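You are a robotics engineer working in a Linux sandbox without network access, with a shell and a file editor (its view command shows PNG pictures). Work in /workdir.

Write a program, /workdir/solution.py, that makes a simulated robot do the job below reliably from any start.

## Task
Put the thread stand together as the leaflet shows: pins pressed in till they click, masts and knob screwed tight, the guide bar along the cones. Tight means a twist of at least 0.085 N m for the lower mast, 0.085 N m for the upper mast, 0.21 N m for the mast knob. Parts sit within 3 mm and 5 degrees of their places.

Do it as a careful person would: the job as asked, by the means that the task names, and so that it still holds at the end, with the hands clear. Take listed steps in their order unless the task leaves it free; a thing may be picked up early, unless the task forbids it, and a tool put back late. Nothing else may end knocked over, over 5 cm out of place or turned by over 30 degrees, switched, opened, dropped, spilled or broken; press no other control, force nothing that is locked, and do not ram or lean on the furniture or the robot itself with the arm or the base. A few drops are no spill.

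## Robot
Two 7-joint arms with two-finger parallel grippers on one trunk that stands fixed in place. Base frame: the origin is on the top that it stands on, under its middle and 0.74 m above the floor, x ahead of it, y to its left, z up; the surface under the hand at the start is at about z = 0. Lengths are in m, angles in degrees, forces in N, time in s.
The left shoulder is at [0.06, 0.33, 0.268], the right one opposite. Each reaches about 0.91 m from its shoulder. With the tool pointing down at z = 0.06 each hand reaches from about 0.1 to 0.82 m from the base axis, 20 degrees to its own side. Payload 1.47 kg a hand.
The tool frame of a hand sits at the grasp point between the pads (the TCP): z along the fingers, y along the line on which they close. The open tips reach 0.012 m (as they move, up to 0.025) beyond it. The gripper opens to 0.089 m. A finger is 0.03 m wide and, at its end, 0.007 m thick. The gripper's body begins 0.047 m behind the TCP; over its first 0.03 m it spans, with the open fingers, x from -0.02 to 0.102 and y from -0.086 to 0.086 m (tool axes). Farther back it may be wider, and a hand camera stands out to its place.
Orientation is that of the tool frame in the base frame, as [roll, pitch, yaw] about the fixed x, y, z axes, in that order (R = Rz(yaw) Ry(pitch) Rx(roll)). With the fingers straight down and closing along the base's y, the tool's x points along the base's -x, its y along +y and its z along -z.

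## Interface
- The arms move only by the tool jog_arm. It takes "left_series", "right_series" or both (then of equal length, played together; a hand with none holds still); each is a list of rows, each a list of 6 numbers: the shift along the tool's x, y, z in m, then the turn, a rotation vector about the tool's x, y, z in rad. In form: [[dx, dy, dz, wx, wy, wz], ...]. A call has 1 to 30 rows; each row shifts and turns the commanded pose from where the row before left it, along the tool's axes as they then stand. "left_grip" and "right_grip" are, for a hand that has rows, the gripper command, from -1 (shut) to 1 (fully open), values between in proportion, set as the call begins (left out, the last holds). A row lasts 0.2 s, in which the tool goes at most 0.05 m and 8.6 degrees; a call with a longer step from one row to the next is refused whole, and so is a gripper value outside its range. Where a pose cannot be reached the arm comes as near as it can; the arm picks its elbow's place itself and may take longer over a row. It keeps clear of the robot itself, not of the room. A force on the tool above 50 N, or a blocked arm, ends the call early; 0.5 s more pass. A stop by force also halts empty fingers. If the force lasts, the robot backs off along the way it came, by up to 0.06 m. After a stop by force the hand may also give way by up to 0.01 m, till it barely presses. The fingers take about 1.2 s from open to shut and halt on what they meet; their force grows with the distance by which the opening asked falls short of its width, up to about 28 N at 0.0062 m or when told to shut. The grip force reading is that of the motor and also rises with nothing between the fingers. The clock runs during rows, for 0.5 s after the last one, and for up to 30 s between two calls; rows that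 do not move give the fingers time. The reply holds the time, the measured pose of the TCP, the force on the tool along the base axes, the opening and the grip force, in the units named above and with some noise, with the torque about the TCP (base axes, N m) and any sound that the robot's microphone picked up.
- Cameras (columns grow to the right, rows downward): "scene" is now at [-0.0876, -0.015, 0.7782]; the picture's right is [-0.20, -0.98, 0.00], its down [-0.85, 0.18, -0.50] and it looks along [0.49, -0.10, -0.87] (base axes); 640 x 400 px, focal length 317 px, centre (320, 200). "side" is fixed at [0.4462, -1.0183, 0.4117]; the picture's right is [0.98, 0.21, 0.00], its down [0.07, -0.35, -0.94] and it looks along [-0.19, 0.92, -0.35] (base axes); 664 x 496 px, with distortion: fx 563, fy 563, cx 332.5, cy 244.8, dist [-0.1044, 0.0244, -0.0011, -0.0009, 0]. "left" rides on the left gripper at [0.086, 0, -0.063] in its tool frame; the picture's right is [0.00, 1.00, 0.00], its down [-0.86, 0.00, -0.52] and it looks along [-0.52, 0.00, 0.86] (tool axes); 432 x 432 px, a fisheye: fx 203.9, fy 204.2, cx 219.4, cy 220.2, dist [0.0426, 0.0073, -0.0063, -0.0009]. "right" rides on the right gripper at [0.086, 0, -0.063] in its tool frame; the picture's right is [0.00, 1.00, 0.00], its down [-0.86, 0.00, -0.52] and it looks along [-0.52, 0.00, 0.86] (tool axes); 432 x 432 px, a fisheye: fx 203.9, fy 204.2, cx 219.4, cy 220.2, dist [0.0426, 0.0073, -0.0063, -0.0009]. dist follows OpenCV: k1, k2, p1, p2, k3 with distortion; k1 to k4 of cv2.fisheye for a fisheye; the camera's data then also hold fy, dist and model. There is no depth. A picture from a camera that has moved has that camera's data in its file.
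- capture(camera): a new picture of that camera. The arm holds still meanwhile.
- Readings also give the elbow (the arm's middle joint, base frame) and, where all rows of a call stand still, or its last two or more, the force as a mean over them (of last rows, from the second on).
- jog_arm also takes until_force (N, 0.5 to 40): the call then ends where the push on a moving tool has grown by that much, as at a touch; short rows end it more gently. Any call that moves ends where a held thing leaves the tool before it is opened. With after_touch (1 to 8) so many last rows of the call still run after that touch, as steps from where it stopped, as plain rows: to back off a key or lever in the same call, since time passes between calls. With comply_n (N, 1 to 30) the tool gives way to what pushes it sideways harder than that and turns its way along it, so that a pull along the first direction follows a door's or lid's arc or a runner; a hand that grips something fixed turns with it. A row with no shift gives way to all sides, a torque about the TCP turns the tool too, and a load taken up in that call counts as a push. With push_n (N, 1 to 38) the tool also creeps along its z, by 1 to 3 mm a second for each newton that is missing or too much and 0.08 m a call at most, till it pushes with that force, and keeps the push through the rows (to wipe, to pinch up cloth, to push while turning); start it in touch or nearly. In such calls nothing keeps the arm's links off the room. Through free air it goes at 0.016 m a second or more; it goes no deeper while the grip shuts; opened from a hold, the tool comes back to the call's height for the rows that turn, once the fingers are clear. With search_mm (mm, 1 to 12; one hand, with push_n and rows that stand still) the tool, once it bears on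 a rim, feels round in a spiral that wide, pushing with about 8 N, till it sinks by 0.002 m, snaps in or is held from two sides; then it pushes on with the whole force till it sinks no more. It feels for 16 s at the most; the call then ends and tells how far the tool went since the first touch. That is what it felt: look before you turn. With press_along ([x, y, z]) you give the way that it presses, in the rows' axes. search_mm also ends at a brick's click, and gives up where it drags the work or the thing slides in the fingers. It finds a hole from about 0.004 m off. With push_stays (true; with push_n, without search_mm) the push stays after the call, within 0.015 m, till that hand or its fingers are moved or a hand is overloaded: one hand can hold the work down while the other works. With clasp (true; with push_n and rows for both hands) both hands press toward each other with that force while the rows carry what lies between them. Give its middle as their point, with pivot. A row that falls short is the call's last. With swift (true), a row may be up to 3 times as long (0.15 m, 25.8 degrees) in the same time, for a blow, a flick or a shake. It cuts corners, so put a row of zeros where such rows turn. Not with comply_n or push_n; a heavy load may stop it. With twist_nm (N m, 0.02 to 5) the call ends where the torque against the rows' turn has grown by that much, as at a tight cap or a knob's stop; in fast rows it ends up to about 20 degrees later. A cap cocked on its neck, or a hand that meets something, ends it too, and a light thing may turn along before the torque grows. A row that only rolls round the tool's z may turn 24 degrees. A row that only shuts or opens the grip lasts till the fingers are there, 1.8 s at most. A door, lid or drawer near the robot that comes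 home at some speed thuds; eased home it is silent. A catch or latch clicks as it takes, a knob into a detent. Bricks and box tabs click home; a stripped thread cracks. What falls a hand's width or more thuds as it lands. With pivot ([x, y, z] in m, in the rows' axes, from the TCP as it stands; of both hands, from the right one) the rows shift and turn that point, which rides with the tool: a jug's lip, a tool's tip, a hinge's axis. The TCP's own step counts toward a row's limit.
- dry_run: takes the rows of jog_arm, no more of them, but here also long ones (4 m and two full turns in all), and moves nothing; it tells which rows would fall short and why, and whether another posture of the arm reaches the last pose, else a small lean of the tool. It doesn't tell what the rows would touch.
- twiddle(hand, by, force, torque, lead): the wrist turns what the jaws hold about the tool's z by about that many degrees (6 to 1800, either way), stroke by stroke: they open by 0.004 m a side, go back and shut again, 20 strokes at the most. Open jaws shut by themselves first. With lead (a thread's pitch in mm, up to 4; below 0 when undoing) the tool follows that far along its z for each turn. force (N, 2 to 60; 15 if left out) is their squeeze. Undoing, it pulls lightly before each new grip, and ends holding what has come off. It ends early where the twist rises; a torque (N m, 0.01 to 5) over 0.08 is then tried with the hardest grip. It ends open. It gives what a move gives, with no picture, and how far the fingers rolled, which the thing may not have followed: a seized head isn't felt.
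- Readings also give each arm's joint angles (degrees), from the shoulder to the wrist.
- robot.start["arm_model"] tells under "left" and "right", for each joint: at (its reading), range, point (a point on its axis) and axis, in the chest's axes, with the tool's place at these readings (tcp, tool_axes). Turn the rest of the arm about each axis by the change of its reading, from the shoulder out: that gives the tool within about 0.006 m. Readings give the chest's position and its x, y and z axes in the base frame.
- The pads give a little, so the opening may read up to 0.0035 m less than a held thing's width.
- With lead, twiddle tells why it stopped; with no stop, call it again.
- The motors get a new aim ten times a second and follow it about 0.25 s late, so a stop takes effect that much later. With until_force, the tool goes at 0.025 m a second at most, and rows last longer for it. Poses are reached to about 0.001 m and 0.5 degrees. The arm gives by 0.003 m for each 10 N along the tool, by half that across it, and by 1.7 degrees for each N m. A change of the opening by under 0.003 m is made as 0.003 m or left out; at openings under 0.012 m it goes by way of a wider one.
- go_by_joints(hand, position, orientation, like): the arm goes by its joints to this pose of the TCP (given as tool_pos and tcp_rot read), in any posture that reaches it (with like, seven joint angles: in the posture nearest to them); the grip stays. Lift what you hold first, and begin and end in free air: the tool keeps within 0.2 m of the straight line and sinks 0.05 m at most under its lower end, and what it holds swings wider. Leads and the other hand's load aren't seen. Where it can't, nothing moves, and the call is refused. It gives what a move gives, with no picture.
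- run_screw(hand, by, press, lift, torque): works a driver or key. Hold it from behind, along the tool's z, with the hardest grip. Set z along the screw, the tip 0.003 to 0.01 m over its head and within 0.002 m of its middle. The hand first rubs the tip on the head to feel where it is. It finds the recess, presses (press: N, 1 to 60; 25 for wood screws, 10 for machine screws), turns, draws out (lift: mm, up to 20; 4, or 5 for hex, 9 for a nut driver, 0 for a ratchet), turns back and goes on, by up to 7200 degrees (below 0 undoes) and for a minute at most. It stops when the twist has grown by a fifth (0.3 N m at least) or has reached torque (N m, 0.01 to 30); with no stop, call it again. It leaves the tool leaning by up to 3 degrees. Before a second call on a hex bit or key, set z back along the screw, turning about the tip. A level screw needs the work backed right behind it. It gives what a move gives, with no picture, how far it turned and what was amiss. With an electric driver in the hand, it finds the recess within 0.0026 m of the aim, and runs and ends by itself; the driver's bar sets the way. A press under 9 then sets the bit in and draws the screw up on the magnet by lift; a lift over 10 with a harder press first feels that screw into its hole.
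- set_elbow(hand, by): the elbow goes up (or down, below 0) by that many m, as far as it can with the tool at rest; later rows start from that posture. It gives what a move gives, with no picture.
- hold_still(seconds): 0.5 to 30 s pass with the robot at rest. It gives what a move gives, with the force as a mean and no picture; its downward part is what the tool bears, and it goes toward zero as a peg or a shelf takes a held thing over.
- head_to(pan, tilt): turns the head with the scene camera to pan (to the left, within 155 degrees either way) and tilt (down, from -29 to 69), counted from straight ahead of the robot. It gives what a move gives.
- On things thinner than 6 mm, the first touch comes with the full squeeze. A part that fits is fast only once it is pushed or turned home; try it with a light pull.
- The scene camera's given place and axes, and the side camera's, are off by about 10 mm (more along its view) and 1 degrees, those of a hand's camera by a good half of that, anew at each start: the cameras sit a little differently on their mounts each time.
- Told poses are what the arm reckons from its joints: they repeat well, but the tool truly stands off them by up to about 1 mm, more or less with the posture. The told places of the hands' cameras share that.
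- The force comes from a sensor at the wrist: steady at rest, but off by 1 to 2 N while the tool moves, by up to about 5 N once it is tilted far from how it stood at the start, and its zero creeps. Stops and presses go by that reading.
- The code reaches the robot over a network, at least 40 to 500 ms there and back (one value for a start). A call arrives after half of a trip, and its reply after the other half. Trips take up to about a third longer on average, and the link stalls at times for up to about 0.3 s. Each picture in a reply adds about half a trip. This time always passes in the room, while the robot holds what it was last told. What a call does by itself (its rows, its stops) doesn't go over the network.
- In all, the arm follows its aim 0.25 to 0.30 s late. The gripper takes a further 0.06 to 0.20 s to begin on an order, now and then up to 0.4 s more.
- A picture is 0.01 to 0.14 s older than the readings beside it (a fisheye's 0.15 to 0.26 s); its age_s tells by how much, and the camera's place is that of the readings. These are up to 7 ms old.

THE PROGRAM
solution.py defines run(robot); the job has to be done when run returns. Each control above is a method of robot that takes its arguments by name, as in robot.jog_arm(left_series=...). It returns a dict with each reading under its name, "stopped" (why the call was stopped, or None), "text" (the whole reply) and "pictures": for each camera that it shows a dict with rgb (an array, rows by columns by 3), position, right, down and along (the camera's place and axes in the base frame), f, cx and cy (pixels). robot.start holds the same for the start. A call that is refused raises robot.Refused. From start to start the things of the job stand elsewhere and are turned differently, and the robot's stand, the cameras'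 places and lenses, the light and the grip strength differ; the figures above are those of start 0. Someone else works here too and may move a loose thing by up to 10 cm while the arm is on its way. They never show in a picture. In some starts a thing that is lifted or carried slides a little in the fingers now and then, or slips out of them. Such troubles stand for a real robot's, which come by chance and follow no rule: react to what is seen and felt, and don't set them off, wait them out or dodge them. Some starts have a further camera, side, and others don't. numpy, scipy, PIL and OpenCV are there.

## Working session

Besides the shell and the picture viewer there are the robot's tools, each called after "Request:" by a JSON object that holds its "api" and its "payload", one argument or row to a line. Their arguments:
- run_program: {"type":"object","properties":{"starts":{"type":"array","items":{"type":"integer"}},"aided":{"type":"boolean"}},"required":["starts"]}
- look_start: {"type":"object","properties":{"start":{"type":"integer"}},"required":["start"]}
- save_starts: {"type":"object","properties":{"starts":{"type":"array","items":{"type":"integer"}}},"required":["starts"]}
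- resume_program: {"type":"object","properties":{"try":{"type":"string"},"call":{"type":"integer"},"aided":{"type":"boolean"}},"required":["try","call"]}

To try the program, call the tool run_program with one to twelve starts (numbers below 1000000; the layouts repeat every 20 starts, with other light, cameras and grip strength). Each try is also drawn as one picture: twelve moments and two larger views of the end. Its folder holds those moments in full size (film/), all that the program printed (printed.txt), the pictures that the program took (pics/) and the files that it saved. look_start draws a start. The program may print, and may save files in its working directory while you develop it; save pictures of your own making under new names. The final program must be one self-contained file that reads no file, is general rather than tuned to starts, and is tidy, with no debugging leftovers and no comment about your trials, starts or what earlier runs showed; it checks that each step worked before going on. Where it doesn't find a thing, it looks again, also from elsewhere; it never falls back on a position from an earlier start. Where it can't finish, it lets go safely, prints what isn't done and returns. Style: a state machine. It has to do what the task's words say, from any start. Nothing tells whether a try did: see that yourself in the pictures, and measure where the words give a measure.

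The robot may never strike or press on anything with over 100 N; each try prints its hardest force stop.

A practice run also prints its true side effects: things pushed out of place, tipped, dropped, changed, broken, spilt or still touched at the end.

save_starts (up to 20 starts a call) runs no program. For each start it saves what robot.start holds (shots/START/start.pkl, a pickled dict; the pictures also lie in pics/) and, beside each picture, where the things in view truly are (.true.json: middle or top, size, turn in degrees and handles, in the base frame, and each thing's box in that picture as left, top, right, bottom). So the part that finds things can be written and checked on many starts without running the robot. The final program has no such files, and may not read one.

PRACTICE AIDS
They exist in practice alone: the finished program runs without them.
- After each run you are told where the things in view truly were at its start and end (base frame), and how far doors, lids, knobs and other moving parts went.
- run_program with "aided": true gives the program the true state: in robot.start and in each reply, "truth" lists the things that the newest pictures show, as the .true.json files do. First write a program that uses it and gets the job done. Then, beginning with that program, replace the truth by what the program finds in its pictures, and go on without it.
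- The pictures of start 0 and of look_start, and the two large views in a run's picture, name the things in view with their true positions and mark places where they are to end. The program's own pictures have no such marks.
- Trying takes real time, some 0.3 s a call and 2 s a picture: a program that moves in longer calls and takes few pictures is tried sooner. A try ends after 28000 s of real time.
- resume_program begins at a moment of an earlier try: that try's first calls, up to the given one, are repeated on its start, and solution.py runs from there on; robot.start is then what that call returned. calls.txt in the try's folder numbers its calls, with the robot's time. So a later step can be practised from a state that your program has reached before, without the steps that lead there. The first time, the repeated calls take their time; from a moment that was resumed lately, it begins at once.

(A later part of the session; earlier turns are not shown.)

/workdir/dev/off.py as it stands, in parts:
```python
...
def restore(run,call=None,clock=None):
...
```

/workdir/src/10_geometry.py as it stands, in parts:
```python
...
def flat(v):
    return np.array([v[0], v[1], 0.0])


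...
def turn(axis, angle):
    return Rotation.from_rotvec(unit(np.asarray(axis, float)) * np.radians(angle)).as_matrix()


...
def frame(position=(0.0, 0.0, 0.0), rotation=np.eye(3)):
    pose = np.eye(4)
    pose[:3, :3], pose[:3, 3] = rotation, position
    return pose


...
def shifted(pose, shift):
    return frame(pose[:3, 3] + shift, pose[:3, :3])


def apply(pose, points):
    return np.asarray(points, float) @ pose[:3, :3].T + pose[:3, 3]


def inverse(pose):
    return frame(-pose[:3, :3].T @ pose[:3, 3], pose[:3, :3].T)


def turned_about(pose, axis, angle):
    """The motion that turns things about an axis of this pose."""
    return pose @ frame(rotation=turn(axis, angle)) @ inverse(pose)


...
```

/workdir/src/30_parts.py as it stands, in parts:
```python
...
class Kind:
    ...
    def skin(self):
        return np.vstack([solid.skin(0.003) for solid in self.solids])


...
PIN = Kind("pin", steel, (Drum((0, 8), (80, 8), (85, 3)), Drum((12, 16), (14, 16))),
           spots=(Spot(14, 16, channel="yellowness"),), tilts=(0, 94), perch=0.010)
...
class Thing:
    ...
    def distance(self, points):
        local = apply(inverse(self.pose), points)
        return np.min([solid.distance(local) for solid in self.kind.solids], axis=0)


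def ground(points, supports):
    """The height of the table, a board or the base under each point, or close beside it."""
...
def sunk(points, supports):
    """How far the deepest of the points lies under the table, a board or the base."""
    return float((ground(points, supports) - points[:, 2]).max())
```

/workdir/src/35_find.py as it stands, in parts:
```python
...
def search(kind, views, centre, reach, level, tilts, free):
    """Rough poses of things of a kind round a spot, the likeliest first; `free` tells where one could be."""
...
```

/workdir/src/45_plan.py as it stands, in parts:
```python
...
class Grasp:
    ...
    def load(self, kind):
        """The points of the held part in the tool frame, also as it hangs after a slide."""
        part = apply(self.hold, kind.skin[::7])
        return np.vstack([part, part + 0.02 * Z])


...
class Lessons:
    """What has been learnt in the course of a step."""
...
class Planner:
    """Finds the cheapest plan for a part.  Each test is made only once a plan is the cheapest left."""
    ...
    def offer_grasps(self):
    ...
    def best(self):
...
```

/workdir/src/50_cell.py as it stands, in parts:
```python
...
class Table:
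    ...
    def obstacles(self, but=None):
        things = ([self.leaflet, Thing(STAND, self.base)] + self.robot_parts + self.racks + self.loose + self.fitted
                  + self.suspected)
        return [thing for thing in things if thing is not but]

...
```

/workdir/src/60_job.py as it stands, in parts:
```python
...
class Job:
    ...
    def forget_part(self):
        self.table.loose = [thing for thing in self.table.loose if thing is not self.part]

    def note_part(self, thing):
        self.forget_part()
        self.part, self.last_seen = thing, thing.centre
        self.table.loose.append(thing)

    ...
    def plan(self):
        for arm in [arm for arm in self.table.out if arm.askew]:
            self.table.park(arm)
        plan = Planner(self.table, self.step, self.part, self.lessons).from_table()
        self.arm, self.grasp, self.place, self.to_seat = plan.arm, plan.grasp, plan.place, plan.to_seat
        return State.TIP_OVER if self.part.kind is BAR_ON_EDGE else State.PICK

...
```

```bash
cd /workdir && cat src/50_cell* && sed -n 1,110p src/30_parts.py
```

```text
# ---------------------------------------------------------------- the table and the moves over it

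LIKELY, SURE = 0.33, 0.43  # strict scores at which a thing may be there, and at which the search for it ends
THERE = 0.4  # the plain score that bears out a thing where it is expected
CLOSE, HIGH = 0.165, 0.26  # heights of the tool for a look


class Table:
    """What is known to stand on the table, and the moves and looks that keep clear of it."""

    def __init__(self, robot):
        self.robot = robot
        readings = dict(robot.start)
        self.arms = [Arm(robot, name, readings) for name in ("right", "left")]
        self.out = list(self.arms)  # the arms that are not parked
        self.robot_parts = [Thing(COLUMN, frame(arm.foot)) for arm in self.arms] + [Thing(POST, np.eye(4))]
        self.base = np.eye(4)
        self.leaflet = Thing(UNSEEN, np.eye(4))
        self.boards, self.racks, self.loose, self.fitted = [], [], [], []
        self.missed = []  # sightings at which the fingers found nothing
        self.suspected = []  # parts that may or may not be on their seats
        self.first_views = []  # from before anything was moved

    @property
    def supports(self):
        return [Thing(SLAB, self.base)] + self.boards

    def obstacles(self, but=None):
        things = ([self.leaflet, Thing(STAND, self.base)] + self.robot_parts + self.racks + self.loose + self.fitted
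                  + self.suspected)
        return [thing for thing in things if thing is not but]

    def suspect(self, step):
        self.suspected.append(Thing(step.kind if step.kind.round else SWEEP, step.seat(self.base, step.meets)))

    def lay_bys(self, part):
        """(cost, point) for some level spots between the robot and the leaflet with room for a part."""
        size, spots = min(part.kind.size, 0.06), []
        obstacles, patch = self.obstacles(but=part), np.vstack([Drum.RING * (size + 0.008), 0 * Z])
        for x, y in itertools.product(np.arange(-0.38, 0.39, 0.02), np.arange(-0.12, 0.21, 0.02)):
            spot = apply(self.base, (x, y, 0.0))
            levels = ground(spot + patch, self.supports)
            if spot[0] > 0.12 and np.ptp(levels) == 0 and levels[0] < BASE_TOP:
                spot[2] = levels[0]
                room = clearance(spot[None] + 0.01 * Z, obstacles, 0.2) - size
                ease = min(abs(gap(spot, arm.foot) - 0.34) for arm in self.arms)
                if room > 0.015:
                    spots.append((2 - 20 * min(room, 0.1) + 6 * ease + gap(spot, part.centre), spot))
        kept = []
        for cost, spot in sorted(spots, key=lambda entry: entry[0]):
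            if all(gap(spot, other) > 0.08 for _, other in kept):
                kept.append((cost, spot))
        return kept[:4]

    # -- moving

    def in_the_way(self, but):
        """The obstacles that the robot does not avoid by itself."""
        return [thing for thing in self.obstacles(but) if thing not in self.robot_parts]

    def allows(self, arm, goals, but=None):
        """Whether an arm can go through these goals with its forearm clear of everything."""
        forearm = arm.forearm(goals)
        room = min(clearance(forearm, self.in_the_way(but), FOREARM), forearm[:, 2].min() - BASE_TOP)
        return room >= FOREARM and arm.reaches(goals)

    def way(self, arm, start, goal, points, but=None):
        """Waypoints for the tool, with these points riding on it, that pass over everything between."""
        near = step_between(start, goal)
        if np.linalg.norm(near[:3]) < 0.02 and np.linalg.norm(near[3:]) < 0.2:
            return [goal]
        obstacles, room = self.in_the_way(but), SWING if but and but.kind is BAR else 0.0
        for floor in (CRUISE, 0.16, 0.2, 0.25, 0.3):
            up, down = (arm.way_up(pose, points, floor, room) for pose in (start, goal))
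            across = up + arm.way_out(up[-1], goal) + (down + arm.way_out(down[-1], start))[::-1]
            swept = np.vstack([apply(pose, points) for pose in arm.route(across[1:], 0.02, 12, across[0])])
            if clearance(swept, obstacles, 0.015) >= 0.015 and swept[:, 2].min() > CRUISE - 0.02:
                break
        return across + [goal]

    def free_way(self, arm, goal):
        return self.way(arm, arm.pose, goal, arm.bulk)

    def park(self, arm):
        spots = [arm.facing(arm.foot + 0.3 * heading(angle * arm.side) + 0.33 * Z, 0) for angle in (55, 35, 75)]
        straight_up = [shifted(arm.pose, max(0.0, 0.38 - arm.pose[2, 3]) * Z)]
        arm.move(*next(filter(arm.reaches, (self.free_way(arm, spot) for spot in spots)), straight_up), exact=False)
        if (arm.askew or not any(alike(arm.pose, spot) for spot in spots)) and arm.pose[2, 3] > 0.25:
            arm.straighten(spots[0])
        self.out.remove(arm)

    def make_room(self, arm):
        """Parks the other arm."""
        for other in [other for other in self.out if other is not arm]:
            self.park(other)

    def go(self, arm, way, **options):
        self.make_room(arm)
        self.out = [arm]
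        arm.move(*way, rest=2, **options)

    # -- looking

    def look_at(self, arm, point, roll):
        """A view from about this point, or None if the arm cannot get there."""
        self.make_room(arm)
        outward, near = flat(point - arm.foot), gap(point, arm.foot)
        for push, lift in itertools.product((0.0, 0.06, -0.1), (0.0, 0.05, 0.12)):
            pose = arm.facing(point + unit(outward) * max(0.2 - near + max(push, 0), push) + lift * Z, roll)
            points = apply(pose, arm.bulk)
            if clearance(points, self.obstacles()) > 0.02 and points[:, 2].min() > CRUISE:
                way = self.free_way(arm, pose)
                if self.allows(arm, way):
                    self.go(arm, way, opening=None if arm.laden else OPEN, exact=False)
                    view = arm.look()
                    if arm.laden:
                        view.blank(apply(arm.pose, arm.cargo))
                    return view
        return None

    def look_round(self, arm, shots):
        """Views for (point, roll) pairs, taken in the order that is nearest for the wrist."""
        if abs(shots[-1][1] - arm.roll(arm.pose)) < abs(shots[0][1] - arm.roll(arm.pose)):
            shots = shots[::-1]
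        return [view for view in (self.look_at(arm, *shot) for shot in shots) if view]

    def views_of(self, point, height, arm=None):
        """Views of a spot from three sides, by the arm that is best placed."""
        arms = sorted(self.arms, key=lambda arm: abs(gap(point, arm.foot) - 0.33) - 0.08 * (arm in self.out))
        views = []
        for arm in [arm] if arm else arms:
            if len(views) < 2:
                views += self.look_round(arm, [(flat(point) + Z * height, roll) for roll in (-100, 0, 100)])
        return views

    def overview(self):
        """Finds the base and the leaflet, roughly, with the head camera."""
        for head in (None, (0, 62), (-25, 55), (25, 55), (0, 45)):
            if head:
                self.robot.head_to(pan=head[0], tilt=head[1])
            view = View(self.robot.capture(camera="scene")["pictures"]["scene"])
            base = spot_base(view)
            if base is not None:
                view.correct(np.eye(4), colour_cast([view], base))
                sheet = spot_flat(LEAFLET, [view], apply(base, -0.28 * Y), 0.3, turns(base, 30, 30))
                if sheet:
                    self.base, self.leaflet = base, Thing(EASEL, sheet.pose)
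                    return
        raise Setback("the base and the leaflet are not in sight")

    def calibrate(self, arm):
        """Calibrates an arm's camera on the base; returns the base's pose and the views."""
        centre, views = flat(self.base[:3, 3]), []
        for rolls in ((-105, -35, 35, 105), (70, 0, -70)):
            views += self.look_round(arm, [(centre - 0.03 * heading(bearing(centre - arm.foot) + roll) + Z * z, roll)
                                           for roll, z in zip(rolls, itertools.cycle((0.22, 0.165)))])
            if len(views) > 2:
                base, mount, share = calibrate(views, self.base)
                if share > 0.65:
                    arm.mount, arm.tint = mount, colour_cast(views, base)
                    for view in views:
                        view.correct(arm.mount, arm.tint)
                    return base, views
        raise Setback(f"the {arm.name} camera does not make out the base")

    def place_leaflet(self, views):
        sheet = refine(Thing(LEAFLET, self.leaflet.pose), views, [0.02, 0.02, 0, 0, 0, 3], reaches=(16, 12, 8, 5, 2, 2))
        if sheet.score > 0.4:
            self.leaflet = Thing(EASEL, sheet.pose)

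    def base_stands(self, views):
        """Whether the views show the base where it is thought to be, or too little of it to tell."""
        slab, views = Thing(SLAB, self.base), [view.without(self.fitted) for view in views]
        if sum(agreement(slab, view)[1] for view in views) < 0.25:
            return True
        return verdict(slab, views) > max(0.6, refine(slab, views, [0.003, 0.003, 0, 0, 0, 1]).score - 0.1)

    def move_base(self, pose):
        for thing in self.fitted:
            thing.pose = pose @ inverse(self.base) @ thing.pose
        self.base = pose

    def find_base(self, arm):
        """Finds the base anew, with what is on it, if it has moved."""
        views = self.views_of(self.base[:3, 3], 0.24, arm)
        if self.base_stands(views):
            return
        slab = spot_flat(SLAB, views, self.base[:3, 3], 0.3, turns(self.base, 45))
        if slab is None:
            raise Setback("the base is not in sight")
        self.move_base(slab.pose)
        views = [view.without(self.fitted) for view in views]
        self.move_base(refine(slab, views, [0.002, 0.002, 0, 0, 0, 1], reaches=(3, 2, 2)).pose)

    def could_be(self, thing):
        """Whether there is room for a thing where it seems to be."""
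        sideways, ahead, _ = apply(inverse(self.leaflet.pose), flat(thing.centre))
        if abs(sideways) < 0.21 and -0.14 < ahead < 0.02 * (thing.kind.colour is white):
            return False
        if sum(other.kind is thing.kind and gap(other.centre, thing.centre) < 0.015 for other in self.missed) > 1:
            return False
        core = thing.centre + (apply(thing.pose, thing.kind.corners[::5]) - thing.centre) * 0.4
        others = self.robot_parts + self.fitted + self.loose
        return all(np.mean(other.distance(core) < 0.002) < 0.3 for other in others
                   if gap(other.centre, thing.centre) < other.kind.size + thing.kind.size)

    def spot(self, kind, views, centre, reach, tilts, guess=None):
        """Likely things of a kind round a spot that are not known yet, the best first."""
        rough = [guess] if guess and guess.kind is kind else []
        for tilt in tilts:
            level = kind.perch if kind.perch and not tilt else 0.004
            rough += search(kind, views, centre, reach, level, [tilt], self.could_be)
        if reach < 0.3:
            rough += search(kind, views, centre, reach, 0.004 if kind is BAR else BASE_TOP, tilts, self.could_be)
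        found = [settle(thing, views, self.supports, (4, 2, 2) if kind.thin else (8, 4, 2, 2)) for thing in rough]
        found += [settle(lengthwise(thing, views), views, self.supports)
                  for thing in distinct(found, 0.01)[:5] if not kind.round or kind.thin and thing.lying]
        found = list(filter(self.could_be, found))
        for thing in found:
            if thing.fallen:  # edges and shadows can look like that too, but were there before
                before = sorted(self.first_views, key=lambda view: gap(view.eye, thing.centre))[:4]
                thing.score -= max(0.0, verdict(thing, before, strict=True) - 0.25)
        return [thing for thing in distinct(found, 0.025) if thing.score > LIKELY]

    def survey(self):
        """Calibrates both cameras and notes what lies on either side of the base."""
        for arm in self.arms[::-1]:
            self.park(arm)
        self.overview()
        views, bases = [], []
        for arm, spots in zip(self.arms, (((-0.24, -0.03), (-0.38, -0.1)), ((0.24, -0.05), (0.34, 0.05)))):
            base, more = self.calibrate(arm)
            if not bases:
                self.leaflet.pose = shifted(self.leaflet.pose, base[:3, 3] - self.base[:3, 3])
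            self.base, bases, views = base, bases + [base], views + more
            self.place_leaflet(views)
            near, far = (apply(self.base, (*spot, 0.2)) for spot in spots)
            views += self.look_round(arm, [(near, roll) for roll in (-100, 0, 100)])
            views += self.look_round(arm, [(far + 0.04 * Z, roll) for roll in (-60, 60)])
        self.base, self.first_views = bases[0] @ twisted(step_between(*bases) / 2), views
        self.place_leaflet(views)
        for side, board, kinds in ((1, PIN_BOARD, (HOLDER, CUSHION, PIN)),
                                   (-1, CONE_BOARD, (*CONES, BAR, UPPER_MAST, KNOB, LOWER_MAST))):
            centre = apply(self.base, (0.3 * side, -0.03, 0))
            nearest = sorted(views, key=lambda view: gap(view.eye, centre))[:7]
            self.boards += filter(None, [spot_flat(board, nearest, centre, 0.25, turns(self.base, 10))])
            for kind in kinds:
                found = self.spot(kind, nearest, centre, 0.3, kind.tilts[:1 if kind.thin or kind.perch else None])
                self.loose += found[:3 if kind in (PIN, HOLDER) else 1]
                for view in nearest:
                    view.maps.clear()
        self.racks = ([Thing(RACK, frame(pin.pose[:3, 3], self.base[:3, :3])) for pin in self.loose if pin.kind is PIN]
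                      + [Thing(RESTS, bar.pose) for bar in self.loose if bar.kind is BAR])

    def on_seat(self, step, views):
        """The step's part as the views show it on its seat."""
        guesses = [Thing(step.kind, step.seat(self.base, height) @ frame(rotation=turn(Z, yaw)))
                   for height in {step.home, step.rests} for yaw in ([0] if step.kind.round else range(0, 180, 3))]
        best = max(guesses, key=lambda thing: verdict(thing, views))
        return refine(best, views, [0.001, 0.001, 0.0025, 1, 1, 3 * (not step.kind.round)], reaches=(4, 2, 2))

    def study(self, step, point, height, earlier=None):
        """Looks at a spot from three sides; returns the likely new parts for the step there, the best first."""
        views = self.views_of(point, height)
        if earlier and len(views) < 2:
            views += earlier.views
        kinds = (BAR, BAR_ON_EDGE) if step.kind is BAR else (step.kind,)
        found = [thing for kind in kinds if views
                 for thing in self.spot(kind, views, point, height * 0.95, kind.tilts, earlier)]
        for thing in found:
            if earlier and gap(thing.centre, earlier.centre) < 0.004:  # two sightings bear each other out
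                thing.score = max(thing.score, (thing.score + earlier.score) / 2)
        if views and gap(point, apply(self.base, step.place)) < 0.6 * height:
            seated = self.on_seat(step, views)
            seated.score = verdict(seated, views, strict=True)
            if seated.score > max([SURE - 0.05] + [thing.score - 0.1 for thing in found]):
                return [seated]
        return sorted(found, key=lambda thing: -thing.score)

    def hunt(self, step, point, known):
        """Looks for a step's part round a point first, then all over the table; returns it, or None."""
        spots = [apply(self.base, (x, y, 0)) for x in (-0.5, -0.25, 0.0, 0.25, 0.5) for y in (-0.15, 0.1)]
        looks = [(point, CLOSE, replace(known, views=()))] if known else []
        looks += [(spot, HIGH, None) for spot in sorted([point] + spots, key=lambda spot: gap(spot, point))]
        tried, best = [], None
        for spot, height, earlier in looks:
            for thing in self.study(step, spot, height, earlier)[:2]:
                seated = step.holds(thing, self.base)
                if not seated and any(gap(thing.centre, centre) < 0.03 for centre in tried):
                    continue
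                tried.append(thing.centre)
                settled = seated or height == CLOSE and gap(thing.centre, spot) < 0.08
                found = [thing] if settled else self.study(step, thing.centre, CLOSE, thing)[:1]
                best = max(filter(None, [best, *found]), key=lambda thing: thing.score, default=None)
                if best and best.score > SURE:
                    return best
        return best
# ---------------------------------------------------------------- the parts and their looks

def ramp(value, none, full):
    return np.clip((value - none) / (full - none), 0.0, 1.0)


def white(view):
    return (ramp(view.yellowness, 0.28, 0.14) * ramp(view.warmth, -0.09, -0.04) * ramp(view.warmth, 0.35, 0.25)
            * ramp(view.light, 4.1, 4.6))


def steel(view):
    """Steel that stands mirrors the table, only duller or greyer."""
    duller = view.usual(view.light, 61, 40.0) - view.light
    greyer = view.usual(view.yellowness, 61, 200.0) - view.yellowness
    plain = ramp(view.yellowness, 0.85, 0.65) * ramp(view.yellowness, -0.2, -0.1) * ramp(view.warmth, 0.55, 0.4)
    over_base = ramp(view.usual(view.warmth, 81, 100.0), -0.02, -0.07) * ramp(view.warmth, -0.06, 0.0)
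    stands_out = np.max([ramp(duller, 0.02, 0.2), ramp(greyer, 0.04, 0.16), over_base], axis=0)
    return stands_out * plain * ramp(duller, 1.7, 1.2)


def grey(view):
    """Steel that lies mirrors the ceiling."""
    return (ramp(view.yellowness - 0.8 * view.warmth, 0.2, 0.1) * ramp(view.yellowness, -0.2, -0.1)
            * ramp(view.warmth, 0.35, 0.2))


def dark(view):
    return ramp(view.usual(view.light, 121, 40.0) - view.light, 0.25, 0.7)


def black(view):
    return dark(view) * ramp(view.yellowness, 0.5, 0.3) * ramp(np.abs(view.warmth - 0.12), 0.35, 0.2)


def brown(view):
    return dark(view) * ramp(view.warmth, 0.3, 0.48) * ramp(view.warmth - view.yellowness, 0.7, 0.35)


def crimson(view):
    return ramp(view.warmth - view.yellowness, 0.1, 0.55) * ramp(view.warmth, 1.9, 1.5)


def green(view):
    return ramp(view.warmth, 0.06, -0.04) * ramp(view.yellowness, 0.0, 0.06)


def pale(view):
    return ramp(view.usual(view.warmth, 201, 300.0) - view.warmth, -0.06, 0.06) * ramp(view.warmth, -0.08, -0.04)


def red(view):
    return ramp(view.warmth, 0.6, 1.2) * ramp(view.yellowness, -0.1, -0.02)


def yellow(view):
    return ramp(view.yellowness - 3 * view.warmth, 0.05, 0.35) * ramp(view.yellowness, 0.5, 0.8)


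def blue(view):
    return ramp(view.yellowness, -0.05, -0.3) * ramp(view.warmth, 0.05, -0.1)


def brass(view):
    return ramp(view.yellowness - view.warmth, 0.3, 0.52) * ramp(view.warmth, 0.15, 0.28)


@dataclass
class Spot:
    """A disc on a thing, in mm, within which a channel of the picture is lower than round it."""
    z: float
    width: float
    at: tuple = (0, 0)
    side: int = 1
    channel: str = "light"


@dataclass(eq=False)
class Kind:
    """A sort of thing.  Its frame has z along its axis and the origin under its foot."""
    name: str
    colour: callable
    body: tuple  # solids that have this colour
    trim: tuple = ()  # its other solids
    trim_colour: callable = None
    spots: tuple = ()
    tilts: tuple = (0, 90)  # of its axis, in the ways it can rest
    perch: float = 0.0  # its height in its rack, if it has one
    round: bool = True

    def __post_init__(self):
        self.solids = self.body + self.trim
        self.corners = np.vstack([solid.corners for solid in self.solids])
        self.middle = (self.corners.min(axis=0) + self.corners.max(axis=0)) / 2
        self.lies_at = min(self.tilts, key=lambda tilt: abs(tilt - 90))
        self.thin = self.colour in (steel, brass)
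        self.girth = float(np.ptp(self.body[0].corners[:, 1]))
        self.size = float(np.linalg.norm(self.corners - self.middle, axis=1).max())

    @cached_property
    def skin(self):
        return np.vstack([solid.skin(0.003) for solid in self.solids])


def cone_kind(colour):
    return Kind(f"{colour.__name__} cone", colour, (Drum((10, 51), (13, 55.5), (86, 40.5), (91, 27)),),
                (Drum((0, 47), (10, 45)), Drum((91, 27.5), (99, 26))),
                spots=(Spot(99, 19), Spot(0, 40, side=-1)), tilts=(0, 60, 95))
```

```bash
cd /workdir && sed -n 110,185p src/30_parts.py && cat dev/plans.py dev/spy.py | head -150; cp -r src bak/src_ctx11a
```

```text
PIN_COLLAR = 0.015  # the height of finger tips that rest on it
PITCH = 0.001  # of the threads
CONE_PLAY = 0.0024  # how far a cone can shift from the middle of its holder
PIN = Kind("pin", steel, (Drum((0, 8), (80, 8), (85, 3)), Drum((12, 16), (14, 16))),
           spots=(Spot(14, 16, channel="yellowness"),), tilts=(0, 94), perch=0.010)
HOLDER = Kind("holder", white, (Drum((0, 49), (4, 49)), Drum((4, 41), (35.5, 34.5))),
              spots=(Spot(35.5, 9), Spot(0, 9, side=-1)), tilts=(0, 102, 180))
CUSHION = Kind("pincushion", crimson, (Drum((21, 37), (27, 38.5), (33, 32), (36.5, 20), (38, 6)),),
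               (Drum((0, 32), (2, 35), (21, 35.5)),), brown, tilts=(0, 87, 180))
LOWER_MAST = Kind("lower mast", steel, (Drum((0, 16), (100, 16)), Drum((100, 6), (118, 6))),
                  spots=(Spot(100, 16, channel="yellowness"),))
UPPER_MAST = Kind("upper mast", brass, (Drum((0, 16), (85, 16)),), (Drum((85, 6), (103, 6)),))
CONES = tuple(map(cone_kind, (red, yellow, blue)))
BAR = Kind("guide bar", white, (Box((-105, 105), (-10, 10), (0, 8)),),
           spots=tuple(Spot(8, 6, (x, 0)) for x in (-90, -30, 0, 30, 90)), tilts=(0, 10, 28), perch=0.018, round=False)
BAR_ON_EDGE = Kind("guide bar", white, (Box((-105, 105), (-4, 4), (0, 20)),), tilts=(0, 8), round=False)
KNOB = Kind("knob", black, (Drum((0, 18), (6, 18)), Drum((6, 30), (18, 30), (20, 20), (21, 6))),
            spots=(Spot(0, 6, side=-1),), tilts=(0, 85, 180))
SLAB = Kind("base", green, (Box((-125, 125), (-75, 75), (19.8, 20)),),
            spots=tuple(Spot(20, 8.5, 1000 * hole) for hole in HOLES), round=False)
PIN_BOARD, CONE_BOARD = (Kind("board", pale, (Box((-x, x), (-y, y), (0, 8)),), round=False)
                         for x, y in ((110, 110), (130, 120)))
LEAFLET = Kind("leaflet", white, (Box((-210, 210), (-0.5, 0.5), (0, 300)),), tilts=(30,), round=False)


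@dataclass(eq=False)
class Thing:
    kind: Kind
    pose: np.ndarray
    score: float = 0.0
    views: tuple = ()  # those it was found in

    @property
    def centre(self):
        return apply(self.pose, self.kind.middle)

    @property
    def tilt(self):
        return between(self.pose[:3, 2], Z)

    @property
    def lying(self):
        return self.kind.round and 30 < self.tilt < 150

    @property
    def fallen(self):
        """Whether it is a long thing that lies as it only would after a fall."""
        return self.kind.thin and self.lying or self.kind is BAR and self.tilt > 5 or self.kind is BAR_ON_EDGE

    @property
    def colour(self):
        return grey if self.kind.colour is steel and self.lying else self.kind.colour

    @property
    def bottom(self):
        return float(apply(self.pose, self.kind.corners)[:, 2].min())

    def distance(self, points):
        local = apply(inverse(self.pose), points)
        return np.min([solid.distance(local) for solid in self.kind.solids], axis=0)


def ground(points, supports):
    """The height of the table, a board or the base under each point, or close beside it."""
    height = np.zeros(len(points))
    for support in supports:
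        corner = support.kind.corners.max(axis=0)
        over = np.all(np.abs(apply(inverse(support.pose), points)[:, :2]) < corner[:2] + 0.002, axis=1)
        height = np.maximum(height, over * corner[2])
    return height


def sunk(points, supports):
    """How far the deepest of the points lies under the table, a board or the base."""
    return float((ground(points, supports) - points[:, 2]).max())
exec(open('/workdir/dev/off.py').read())
def line(pl,cost,plan):
    a=plan.arm; T=pl.table; th=Thing(pl.part.kind,plan.place@plan.grasp.hold); key='seat' if plan.to_seat else 'up' if th.tilt<20 else 'lying'
    return '%-5s %5.1f %-5s lean %3.0f end %d slant %2.0f->%2.0f roll %4.0f->%4.0f strain %.1f->%.1f crowd %.1f->%.1f at %s dir %.0f'%(key,cost,a.name,plan.grasp.lean,plan.grasp.by_end,between(plan.grasp.pose[:3,2],-Z),between(plan.place[:3,2],-Z),a.roll(plan.grasp.pose),a.roll(plan.place),strain(a,plan.grasp.pose),strain(a,plan.place),crowding(plan.grasp,plan.grasp.pose,pl.obstacles,T.supports),crowding(plan.grasp,plan.place,pl.obstacles,T.supports),th.centre[:2],bearing(th.pose[:3,2*th.kind.round]))
def show(job,n=6):
    T=job.table; print('part',job.part.kind.name,job.part.centre,'top bearing',round(bearing(job.part.pose[:3,2])),'tilt',round(job.part.tilt),'base',T.base[:2,3],round(bearing(T.base[:3,0])))
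    pl=Planner(T,job.step,job.part,Lessons()); pl.offer_grasps(); t=time.time()
    for _ in range(n):
        try: cost,plan=pl.best()
        except Setback: print('none'); break
        print(line(pl,cost,plan),'t %.1f n %d'%(time.time()-t,len(pl.sequels)))
if __name__=='__main__':
    job,R=restore(sys.argv[1],clock=float(sys.argv[2]))
    if job.part is None: job.reviewed=True; job.next()
    show(job,int(sys.argv[3]) if len(sys.argv)>3 else 4)
import pickle as _pk, time as _tm, traceback as _tb
_run = run
_CFG = dict(stop_after=None, survey_only=False)
try: exec(open('/workdir/dev/cfg.py').read())
except FileNotFoundError: pass
def run(robot):
    log = open('log.txt', 'w'); rec = dict(pics=[], states=[]); t0 = _tm.time(); S = dict(clock=0., truth=robot.start.get('truth'), state='')
    def P(*a): print('%6.1f' % S['clock'], *a, file=log, flush=True)
    mm = lambda v: np.round(np.asarray(v, float) * 1000, 1).tolist()
    names = {'pin': 'cone pin', 'holder': 'cone holder', 'pincushion': 'stand pincushion', 'knob': 'mast knob'}
    def versus(th):
        nm = names.get(th.kind.name, 'quilting thread cone' if 'cone' in th.kind.name else th.kind.name)
        c = [t for t in (S['truth'] or []) if t['name'] == nm]
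        s = '%s %.2f at %s tilt %.0f' % (th.kind.name, th.score, mm(th.centre), th.tilt)
        if c:
            t = min(c, key=lambda t: np.linalg.norm(th.centre - t['centre'])); s += ' ERR %s truetilt %s' % (mm(th.centre - t['centre']), t['tilt'])
        return s
    if 'arm_model' not in robot.start: robot.start['arm_model'] = _pk.load(open('/workdir/shots/0/start.pkl', 'rb'))['arm_model']
    rec['ck'] = {}; rec['start'] = {k: v for k, v in robot.start.items() if k not in ('pictures', 'truth')}; rec['joints'] = []
    _CFG.update(S=S, rec=rec)
    class Proxy:
        start = robot.start; Refused = robot.Refused
        def __getattr__(s, name):
            def call(**k):
                try: r = getattr(robot, name)(**k)
                except robot.Refused as e: P('   REFUSED', name, str(e)[:200]); S['n'] = S.get('n', 0) + 1; raise
                S['clock'] = r.get('clock') or S['clock']; S['n'] = S.get('n', 0) + 1
                if name == 'jog_arm': rec['joints'].append((S['clock'], r['left_joint angles'], r['right_joint angles']))
                if name == 'capture':
                    S['truth'] = r.get('truth') or S['truth']; p = dict(r['pictures'][k['camera']]); arm = [a for a in job.table.arms if a.name == k['camera']]
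                    p.update(cam=k['camera'], truth=r.get('truth'), state=S['state'], step=job.step and job.step.name, clock=S['clock'])
                    if arm: p.update(tool=arm[0].pose, opening=arm[0].opening, hold=job.grasp and job.grasp.hold.copy(), part=job.part and job.part.pose.copy(), base=job.table.base, loose=[(t.kind.name, t.pose) for t in job.table.loose], fitted=[(t.kind.name, t.pose) for t in job.table.fitted])
                    rec['pics'].append(p); P('   pic', len(rec['pics']) - 1, k['camera'], 'call', S['n'])
                elif name == 'dry_run':
                    if 'fall short' in r['text']: P('   dry:', r['text'][:150].replace('hand would fall short', '').replace('\n', ' '))
                else:
                    h = k.get('hand') or ('left' if 'left_series' in k else 'right'); o = {a: (b if not isinstance(b, list) else len(b)) for a, b in k.items() if a != 'hand'}
                    if name == 'go_by_joints': P('   GBJ', rec['joints'][-1][1 if h == 'left' else 2], '->', r[h + '_joint angles'])
                    x = {a[:12]: str(b).replace('stopped in ','').replace(' hand)',')').replace('the force on the tool changed by as much as was asked','touch').split('; the comm')[0][:90] for a, b in r.items() if not (a.startswith(('left', 'right', 'chest', 'head', 'stopped in', 'stops so')) or a in ('text', 'clock', 'truth', 'pictures')) and b is not None}
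                    if name != 'head_to' and (x or len(o) > 1 or S['state'] == 'fasten') and (x or S['state'] not in ('survey', 'find')): P('   ', name[:3], h[0], ' '.join('%s=%s' % (a.split('_')[-1], round(b, 2)) for a, b in o.items()), '->', mm(r[h + '_tool_pos']), 'F', r[h + '_force'], 'w', r[h + '_grip_width'], 'q7', r[h + '_joint angles'][6], x or '', ('foot %.1f' % (1000 * (frame(r[h + '_tool_pos'], Rotation.from_euler('xyz', r[h + '_tcp_rot'], True).as_matrix()) @ job.grasp.hold)[2, 3])) if job.holding else '')
                return r
            return call
    job = Job(Proxy())
    def hook(name):
        f = getattr(job, name)
        def g():
            S['state'] = name; t = _tm.process_time()
            if S['clock'] > _CFG.get('limit', 1e9): return State.STOP
            if name in ('next', 'find'):
                T = job.table; pl = lambda L: [(x.kind.name, x.pose, x.score) for x in L]
                rec['ck'][S.get('n', 0)] = dict(state=name, base=T.base, leaflet=T.leaflet.pose, boards=pl(T.boards), racks=pl(T.racks), loose=pl([x for x in T.loose if name == 'next' or x is not job.part]), done=[bool(x.part) for x in job.steps], rolled=[x.rolled for x in job.steps], cal=[(a.mount, a.tint) for a in T.arms], out=[a.name for a in T.out], last=job.last_seen, readings={k: v for k, v in T.arms[0].readings.items() if k not in ('pictures', 'truth')})
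            if name in _CFG.get('before', {}): _CFG['before'][name](job, P)
            P(name.upper(), job.step.name if job.step else '', 'call', S.get('n', 0))
            try: r = f()
            except Setback as e: P('  SETBACK', e); S.setdefault('sb', []).append('%s/%s: %s' % (job.step and job.step.name, name, 'DROP' if 'left the tool' in str(e) else str(e)[-24:])); raise
            if name == 'survey':
                P('  base', mm(job.table.base[:2, 3]), round(bearing(job.table.base[:3, 0]), 2), 'boards', [(round(b.score, 2), mm(apply(inverse(job.table.base), b.centre)[:2])) for b in job.table.boards]); rec['base'] = job.table.base; rec['boards'] = [b.pose for b in job.table.boards]
                S['truth'] = list({(t['name'], tuple(t['centre'])): t for p in rec['pics'] for t in p['truth'] or []}.values())
                for th in job.table.loose: P('  ', versus(th))
                if _CFG['survey_only']: return State.STOP
            if name == 'locate': P('  base', mm(job.table.base[:2, 3]), round(bearing(job.table.base[:3, 0]), 2))
            if name == 'find' and r is not State.STOP: P('  found', versus(job.part))
            if name in ('plan', 'replan'): P('  ' + ('ASIDE ' if not job.to_seat else '') + 'plan %s lean %.0f slant %.0f roll %.0f->%.0f w %.1f cost %.2f cpu %.1f' % (job.arm.name, job.grasp.lean, between(job.grasp.pose[:3, 2], -Z), job.arm.roll(job.grasp.pose), job.arm.roll(job.place), job.grasp.width * 1000, job.grasp.cost, _tm.process_time() - t))
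            if name == 'next' and job.step and job.step.name == _CFG['stop_after']: return State.STOP
            return r
        setattr(job, name, g)
    for st in State:
        if st is not State.STOP: hook(st.name.lower())
    _refine = globals()['refine']
    def spy_refine(th, views, *a, **k):
        r = _refine(th, views, *a, **k)
        import sys
        if sys._getframe(1).f_code.co_name in ('bring', 'check', 'review', 'sight', 'on_seat'): P('   fit:', versus(r), 'moved', mm(r.centre - th.centre), 'skew %.1f' % skew(r, job.table.base) if r.kind is BAR else '')
        return r
    globals()['refine'] = spy_refine
    try:
        if 'resume' in _CFG:
            R = _pk.load(open('/workdir/runs/%s/rec.pkl' % _CFG['resume'][0], 'rb')); c = R['ck'][_CFG['resume'][1]]; S['n'] = _CFG['resume'][1]
            robot.start.setdefault('arm_model', R['start']['arm_model']); T = job.table = Table(job.robot); T.arms[0].readings.update(c['readings'])
            K = {k.name: k for k in (PIN, HOLDER, CUSHION, LOWER_MAST, UPPER_MAST, *CONES, BAR, KNOB, RACK, RESTS)}
            T.base = rec['base'] = c['base']; T.leaflet = Thing(EASEL, c['leaflet']); T.boards = [Thing(k, b[1]) for k, b in zip((PIN_BOARD, CONE_BOARD), c['boards'])]; rec['boards'] = [b.pose for b in T.boards]
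            T.racks, T.loose = ([Thing(K[n], p, sc) for n, p, sc in c[key]] for key in ('racks', 'loose')); T.out = [a for a in T.arms if a.name in c['out']]
            for a, (m, t) in zip(T.arms, c['cal']): a.mount, a.tint = m, t
            for st, d, ro in zip(job.steps, c['done'], c['rolled']):
                st.rolled = ro
                if d: st.part = Thing(st.kind, st.seat(T.base, st.home)); T.fitted.append(st.part)
            T.first_views = [View(*a) for a in R.get('first', [])]
            for v, cl in zip(T.first_views, R.get('clears', [])): v.clear = cl
            job.reviewed = True
            def first():
                if c['state'] == 'next': return State.NEXT
                job.next(); job.part = None; job.last_seen = c['last']; return State.FIND
            job.survey = first
        if 'script' in _CFG: _CFG['script'](job, P)
        else: job.run()
    except Exception: P(_tb.format_exc()); print(_tb.format_exc()[-400:])
    finally:
        rec['cal'] = {a.name: (rec.get('base'), a.mount, a.tint) for a in job.table.arms}; rec['leaflet'] = job.table.leaflet.pose
        rgb = [p.pop('rgb', None) for p in rec['pics']]
        for i in range(0, len(rgb), 40): _pk.dump(rgb[i:i + 40], open('rgb%02d.pkl' % (i // 40), 'wb'))
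        _pk.dump(rec, open('rec.pkl', 'wb')); print('sim %.0f real %.0f cpu %.0f rss %.0f' % (S['clock'], _tm.time() - t0, _tm.process_time(), __import__('resource').getrusage(0).ru_maxrss / 1e3), '; '.join(S.get('sb', [])[:8]))
```

```bash
cd /workdir && cat > /tmp/sl.py <<'E'
import glob,re,os
for f in sorted(glob.glob('runs/0[234]*/log.txt')):
    L=open(f).read().split('\n'); lean=0
    for i,l in enumerate(L):
        m=re.search(r'plan \w+ lean (\d+)',l)
        if m: lean=int(m.group(1))
        if re.search(r' FIT \w+ pin',l) and lean>=25:
            out=[]
            for k in L[i+1:i+8]:
                if re.search(r' [A-Z]{4,} ',k): break
                if 'foot' in k:
                    d=re.search(r'\{.*\}',k); d=d.group(0) if d else ''
                    d=re.sub(r"[{}']",'',d)
                    out.append(d[:150]+' '+re.search(r'foot [\d.-]+',k).group(0))
            nxt=[re.sub(r'^\s*[\d.]+\s+','',k)[:60] for k in L[i+1:i+60] if 'SETBACK' in k or re.search(r' (CHECK|FASTEN) ',k)][:2]
            fits=[k for k in L[max(0,i-8):i] if 'fit:' in k]
            print(f.split('/')[1][:3],f.split('start')[1][:-8],'lean',lean,'|',' / '.join(out[-2:])[-190:],'=>',nxt[0][:40] if nxt else '')
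E
python /tmp/sl.py | cut -c1-290
```

```text
026 17 lean 35 | stopped: row 5 (right): it sank and bears again, or is held from two sides, the right to: [-0.0011, 0.0011, -0.0076] foot 14.2 /  foot 14.0 => FASTEN middle pin call 270
040 76 lean 62 | the right to: [0.0034, 0.0006, -0.0038] foot 16.2 /  foot 16.2 => SETBACK the part is not where it was
040 76 lean 50 | stopped: row 5 (left): it sank and bears again, or is held from two sides, the left too: [0.0004, -0.0005, -0.0092] foot 10.8 /  foot 10.7 => FASTEN left pin call 321
041 50 lean 50 | stopped: row 5 (left): it sank and bears again, or is held from two sides, the left too: [0.0, -0.0007, -0.0083] foot 13.5 /  foot 13.5 => FASTEN right pin call 189
041 54 lean 62 | stopped: row 5 (right): it sank and bears again, or is held from two sides, the right to: [-0.003, -0.0012, -0.0106] foot 12.0 /  foot 12.0 => FASTEN right pin call 184
043 74 lean 76 | stopped: row 9 (right): the arm was blocked (hand on something outside), the right wr: , hardest pres: 55 N foot 29.7 => SETBACK stopped in row 9 (right hand): t
043 74 lean 50 | the left too: [-0.0036, -0.0033, -0.0029], hardest pres: 55 N foot 18.0 / hardest pres: 55 N foot 18.0 => SETBACK the part is not where it was
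043 74 lean 62 | stopped: row 5 (left): it sank and bears again, or is held from two sides, the left too: [0.0009, 0.0002, -0.0071], hardest pres: 55 N foot 12.0 / hardest pres: 55 N foot 12.0 => FASTEN left pin call 335
043 78 lean 62 | stopped: row 12 (right): touch foot 19.4 / stopped: row 5 (right): the held thing left the tool, the right to: [-0.0047, -0.003, -0.0079] foot 10.2 => SETBACK stopped in row 5 (right hand): t
043 78 lean 35 | the left too: [-0.0039, 0.0025, -0.007] foot 10.5 /  foot 10.4 => FASTEN middle pin call 426
043 79 lean 62 | stopped: row 5 (left): it sank and bears again, or is held from two sides, the left too: [0.0004, -0.0009, -0.0081] foot 12.8 /  foot 12.8 => FASTEN left pin call 147
```

```bash
cd /workdir && grep -n "def in_fingers" -A22 src/35_find.py; cat /tmp/r2.py; cat dev/sub.py; cat dev/off.py | head -40
```

```text
225:def in_fingers(expected, tool, view):
226-    """A held thing as the hand camera shows it, for it may have slid or, if it is long, swung."""
227-    ways = (tool[:3, 2], -Z)[:1 + (between(tool[:3, 2], -Z) > 5)]
228-    poses = [shifted(expected.pose, way * length) for way in ways for length in np.arange(-0.004, 0.04, 0.002)]
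229-    if not expected.kind.round:
230-        poses += [turned_about(tool @ frame(0.018 * Z), Y, angle) @ expected.pose for angle in range(-30, 31)]
231-    slipped = max((Thing(expected.kind, pose) for pose in poses),
232-                  key=lambda thing: verdict(thing, [view]) - 3 * np.linalg.norm(thing.centre - expected.centre))
233-    kept, slipped = (refine(thing, [view], [0.0015, 0.0003, 0.003, 0.2, 1.5, 0.2], tool[:3, :3], (3, 2, 2))
234-                     for thing in (expected, slipped))
235-    return max(kept, slipped,
236-               key=lambda thing: thing.score + verdict(thing, [view], strict=True) + 0.15 * (thing is kept))
import sys,os
os.environ['OMP_NUM_THREADS']='1'; os.environ['OPENBLAS_NUM_THREADS']='1'
__name__='x'
exec(open('/workdir/dev/plans.py').read())
run=sys.argv[1]; rng=np.random.default_rng(int(run.split('start')[1]))
R=pickle.load(open(f'/workdir/runs/{run}/rec.pkl','rb')); out=[]
for ndone in (1,2,7,11):
    calls=[k for k,c in R['ck'].items() if sum(c['done'])==ndone and c['state']=='next']
    if not calls: continue
    job,_=restore(run,call=calls[0]); T=job.table; kind=job.step.kind; job.forget_part()
    for _ in range(500):
        p=apply(T.base,[rng.uniform(-.35,.35),rng.uniform(-.12,.2),0]); th=Thing(kind,frame(p,turn(Z,rng.uniform(0,360))@turn(Y,kind.lies_at))); pts=apply(th.pose,kind.skin)
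        th=Thing(kind,shifted(th.pose,sunk(pts,T.supports)*Z)); pts=apply(th.pose,kind.skin)
        if np.ptp(ground(pts,T.supports))==0 and clearance(pts,T.obstacles())>.002: break
    job.note_part(th); L=Lessons(); s='%s(%.2f,%.2f)'%(kind.name[:3],*apply(inverse(T.base),th.centre)[:2]); t=time.time()
    for k in range(4):
        pl=Planner(T,job.step,job.part,L); pl.offer_grasps()
        try: c,plan=pl.best()
        except Setback: s+=' NONE'; break
        s+=' %s%.0f[%.0f,%.0f]'%('S' if plan.to_seat else 'd',plan.grasp.lean,strain(plan.arm,plan.grasp.pose),strain(plan.arm,plan.place))
        if plan.to_seat: break
        th=Thing(kind,plan.place@plan.grasp.hold); job.note_part(Thing(kind,shifted(th.pose,sunk(apply(th.pose,kind.skin),T.supports)*Z))); L.set_downs+=1
    out.append(s+' %.0fs'%(time.time()-t))
print(run[-2:],' | '.join(out))
def sub(f,a,b,n=1):
    f='/workdir/'+f; s=open(f).read(); assert s.count(a)>=1,(f,a); open(f,'w').write(s.replace(a,b) if n==0 else s.replace(a,b,n))
exec(open('/workdir/dev/load.py').read())
class Fake:
    class Refused(Exception): pass
    def __init__(s,R): s.start=dict(R['start'])
    def dry_run(s,**k): return dict(text='every row is in reach')
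def restore(run,call=None,clock=None):
    R=pickle.load(open(f'/workdir/runs/{run}/rec.pkl','rb'))
    if clock is not None: call=max(k for k,c in R['ck'].items() if c['readings']['clock']<=clock)
    c=R['ck'][call]; job=Job(Fake(R)); T=job.table; T.arms[0].readings.update(c['readings'])
    K = {k.name: k for k in (PIN, HOLDER, CUSHION, LOWER_MAST, UPPER_MAST, *CONES, BAR, KNOB, RACK, RESTS)}
    T.base = c['base']; T.leaflet = Thing(EASEL, c['leaflet']); T.boards = [Thing(k, b[1]) for k, b in zip((PIN_BOARD, CONE_BOARD), c['boards'])]
    T.racks, T.loose = ([Thing(K[n], p, sc) for n, p, sc in c[key]] for key in ('racks', 'loose')); T.out = [a for a in T.arms if a.name in c['out']]
    for st, d in zip(job.steps, c['done']):
        if d: st.part = Thing(st.kind, st.seat(T.base, st.home)); T.fitted.append(st.part)
    job.step=next(s for s in job.steps if not s.part); T.make_room=lambda arm:None
    p=next((p for p in R['pics'] if p['clock']>c['readings']['clock'] and p['state']=='pick'),None)
    if p is not None:
        part=Thing(job.step.kind,p['part']); T.loose=[t for t in T.loose if not (t.kind is part.kind and gap(t.centre,part.centre)<.03)]; job.note_part(part)
    return job,R
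```

```bash
cd /workdir && cat > dev/wedge.py <<'E'
import sys,os
os.environ['OMP_NUM_THREADS']='1'; os.environ['OPENBLAS_NUM_THREADS']='1'
__name__='x'
exec(open('/workdir/dev/plans.py').read())
def wedged(run,ndone,seed):
    R=pickle.load(open(f'/workdir/runs/{run}/rec.pkl','rb')); rng=np.random.default_rng(seed+100*int(run.split('start')[1]))
    calls=[k for k,c in R['ck'].items() if sum(c['done'])==ndone and c['state']=='next']
    job,_=restore(run,call=calls[0]); T=job.table; kind=job.step.kind; src=job.part.centre; job.forget_part()
    obs=T.obstacles(); seat=apply(T.base,job.step.place)
    def hit(pts,level):
        for s in T.supports:
            c=s.kind.corners.max(axis=0); l=apply(inverse(s.pose),pts)
            if np.any(np.all(np.abs(l[:,:2])<c[:2],axis=1)&(pts[:,2]<c[2]-.0005)): return True
        return min(float(o.distance(pts).min()) for o in obs)<.0002
    while True:
        p=flat(src+(seat-src)*rng.uniform(0,1))+flat(rng.normal(0,.04,3)); th=Thing(kind,frame(p,turn(Z,rng.uniform(0,360))@turn(Y,kind.lies_at))); pts=apply(th.pose,kind.skin[::3])
        g=ground(pts,T.supports); th=Thing(kind,shifted(th.pose,sunk(pts,T.supports)*Z)); pts=apply(th.pose,kind.skin[::3])
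        if np.ptp(g)>0 or hit(pts,0): continue
        s=rng.choice([-1,1]); M=turned_about(frame(apply(th.pose,[0,0,.13 if kind is PIN else 2])),Z,s*(.4 if kind is PIN else .03))
        for k in range(150):
            nx=M@th.pose; pts=apply(nx,kind.skin[::3])
            if hit(pts,0): job.note_part(th); return job
            if ground(pts,T.supports).min()<g[0]: break
            th=Thing(kind,nx)
def solve(job):
    T=job.table; kind=job.step.kind; L=Lessons(); s=''
    for k in range(4):
        pl=Planner(T,job.step,job.part,L); pl.offer_grasps()
        try: c,plan=pl.best()
        except Setback: return s+'NONE'
        s+=('S' if plan.to_seat else 'd')+'e'*bool(plan.grasp.by_end)+'n'*bool(plan.grasp.opening-plan.grasp.width<.012)
        if plan.to_seat: return s
        th=Thing(kind,plan.place@plan.grasp.hold); job.note_part(Thing(kind,shifted(th.pose,sunk(apply(th.pose,kind.skin),T.supports)*Z))); L.set_downs+=1
    return s+'LOOP'
if len(sys.argv)>2:
    for run in sys.argv[2:]:
        t=time.time(); print(run[-2:],' '.join('%d.%d:%s'%(n,k,solve(wedged(run,n,k))) for n,k in eval(sys.argv[1])),'%.0fs'%(time.time()-t),flush=True)
E
ls -d runs/032* runs/031* | tr '\n' ' '
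C='[(0,0),(0,1),(1,2),(1,3),(2,4),(2,5),(7,0),(11,0)]'
(timeout 280 python dev/wedge.py "$C" 032_start61 032_start43 032_start45 > /tmp/w1.txt 2>&1 &  timeout 280 python dev/wedge.py "$C" 032_start48 032_start49 032_start66 > /tmp/w2.txt 2>&1; wait); cat /tmp/w1.txt /tmp/w2.txt
```

```text
runs/031_start41 runs/031_start42 runs/031_start44 runs/031_start46 runs/031_start47 runs/031_start51 runs/031_start52 runs/031_start56 runs/032_start40 runs/032_start43 runs/032_start44 runs/032_start45 runs/032_start48 runs/032_start49 runs/032_start61 runs/032_start66 61 0.0:S 0.1:NONE 1.2:S 1.3:S 2.4:S 2.5:dnS 7.0:dS 11.0:dS 15s
43 0.0:S 0.1:S 1.2:NONE 1.3:S 2.4:NONE 2.5:S 7.0:dS 11.0:dS 7s
45 0.0:S 0.1:dS 1.2:dS 1.3:S 2.4:dnS 2.5:dS 7.0:S 11.0:dS 20s
48 0.0:NONE 0.1:S 1.2:dS 1.3:S 2.4:dS 2.5:S 7.0:dS 11.0:NONE 15s
49 0.0:S 0.1:NONE 1.2:S 1.3:dS 2.4:dS 2.5:dS 7.0:S 11.0:NONE 13s
66 0.0:NONE 0.1:NONE 1.2:NONE 1.3:S 2.4:S 2.5:S 7.0:S 11.0:NONE 4s
```

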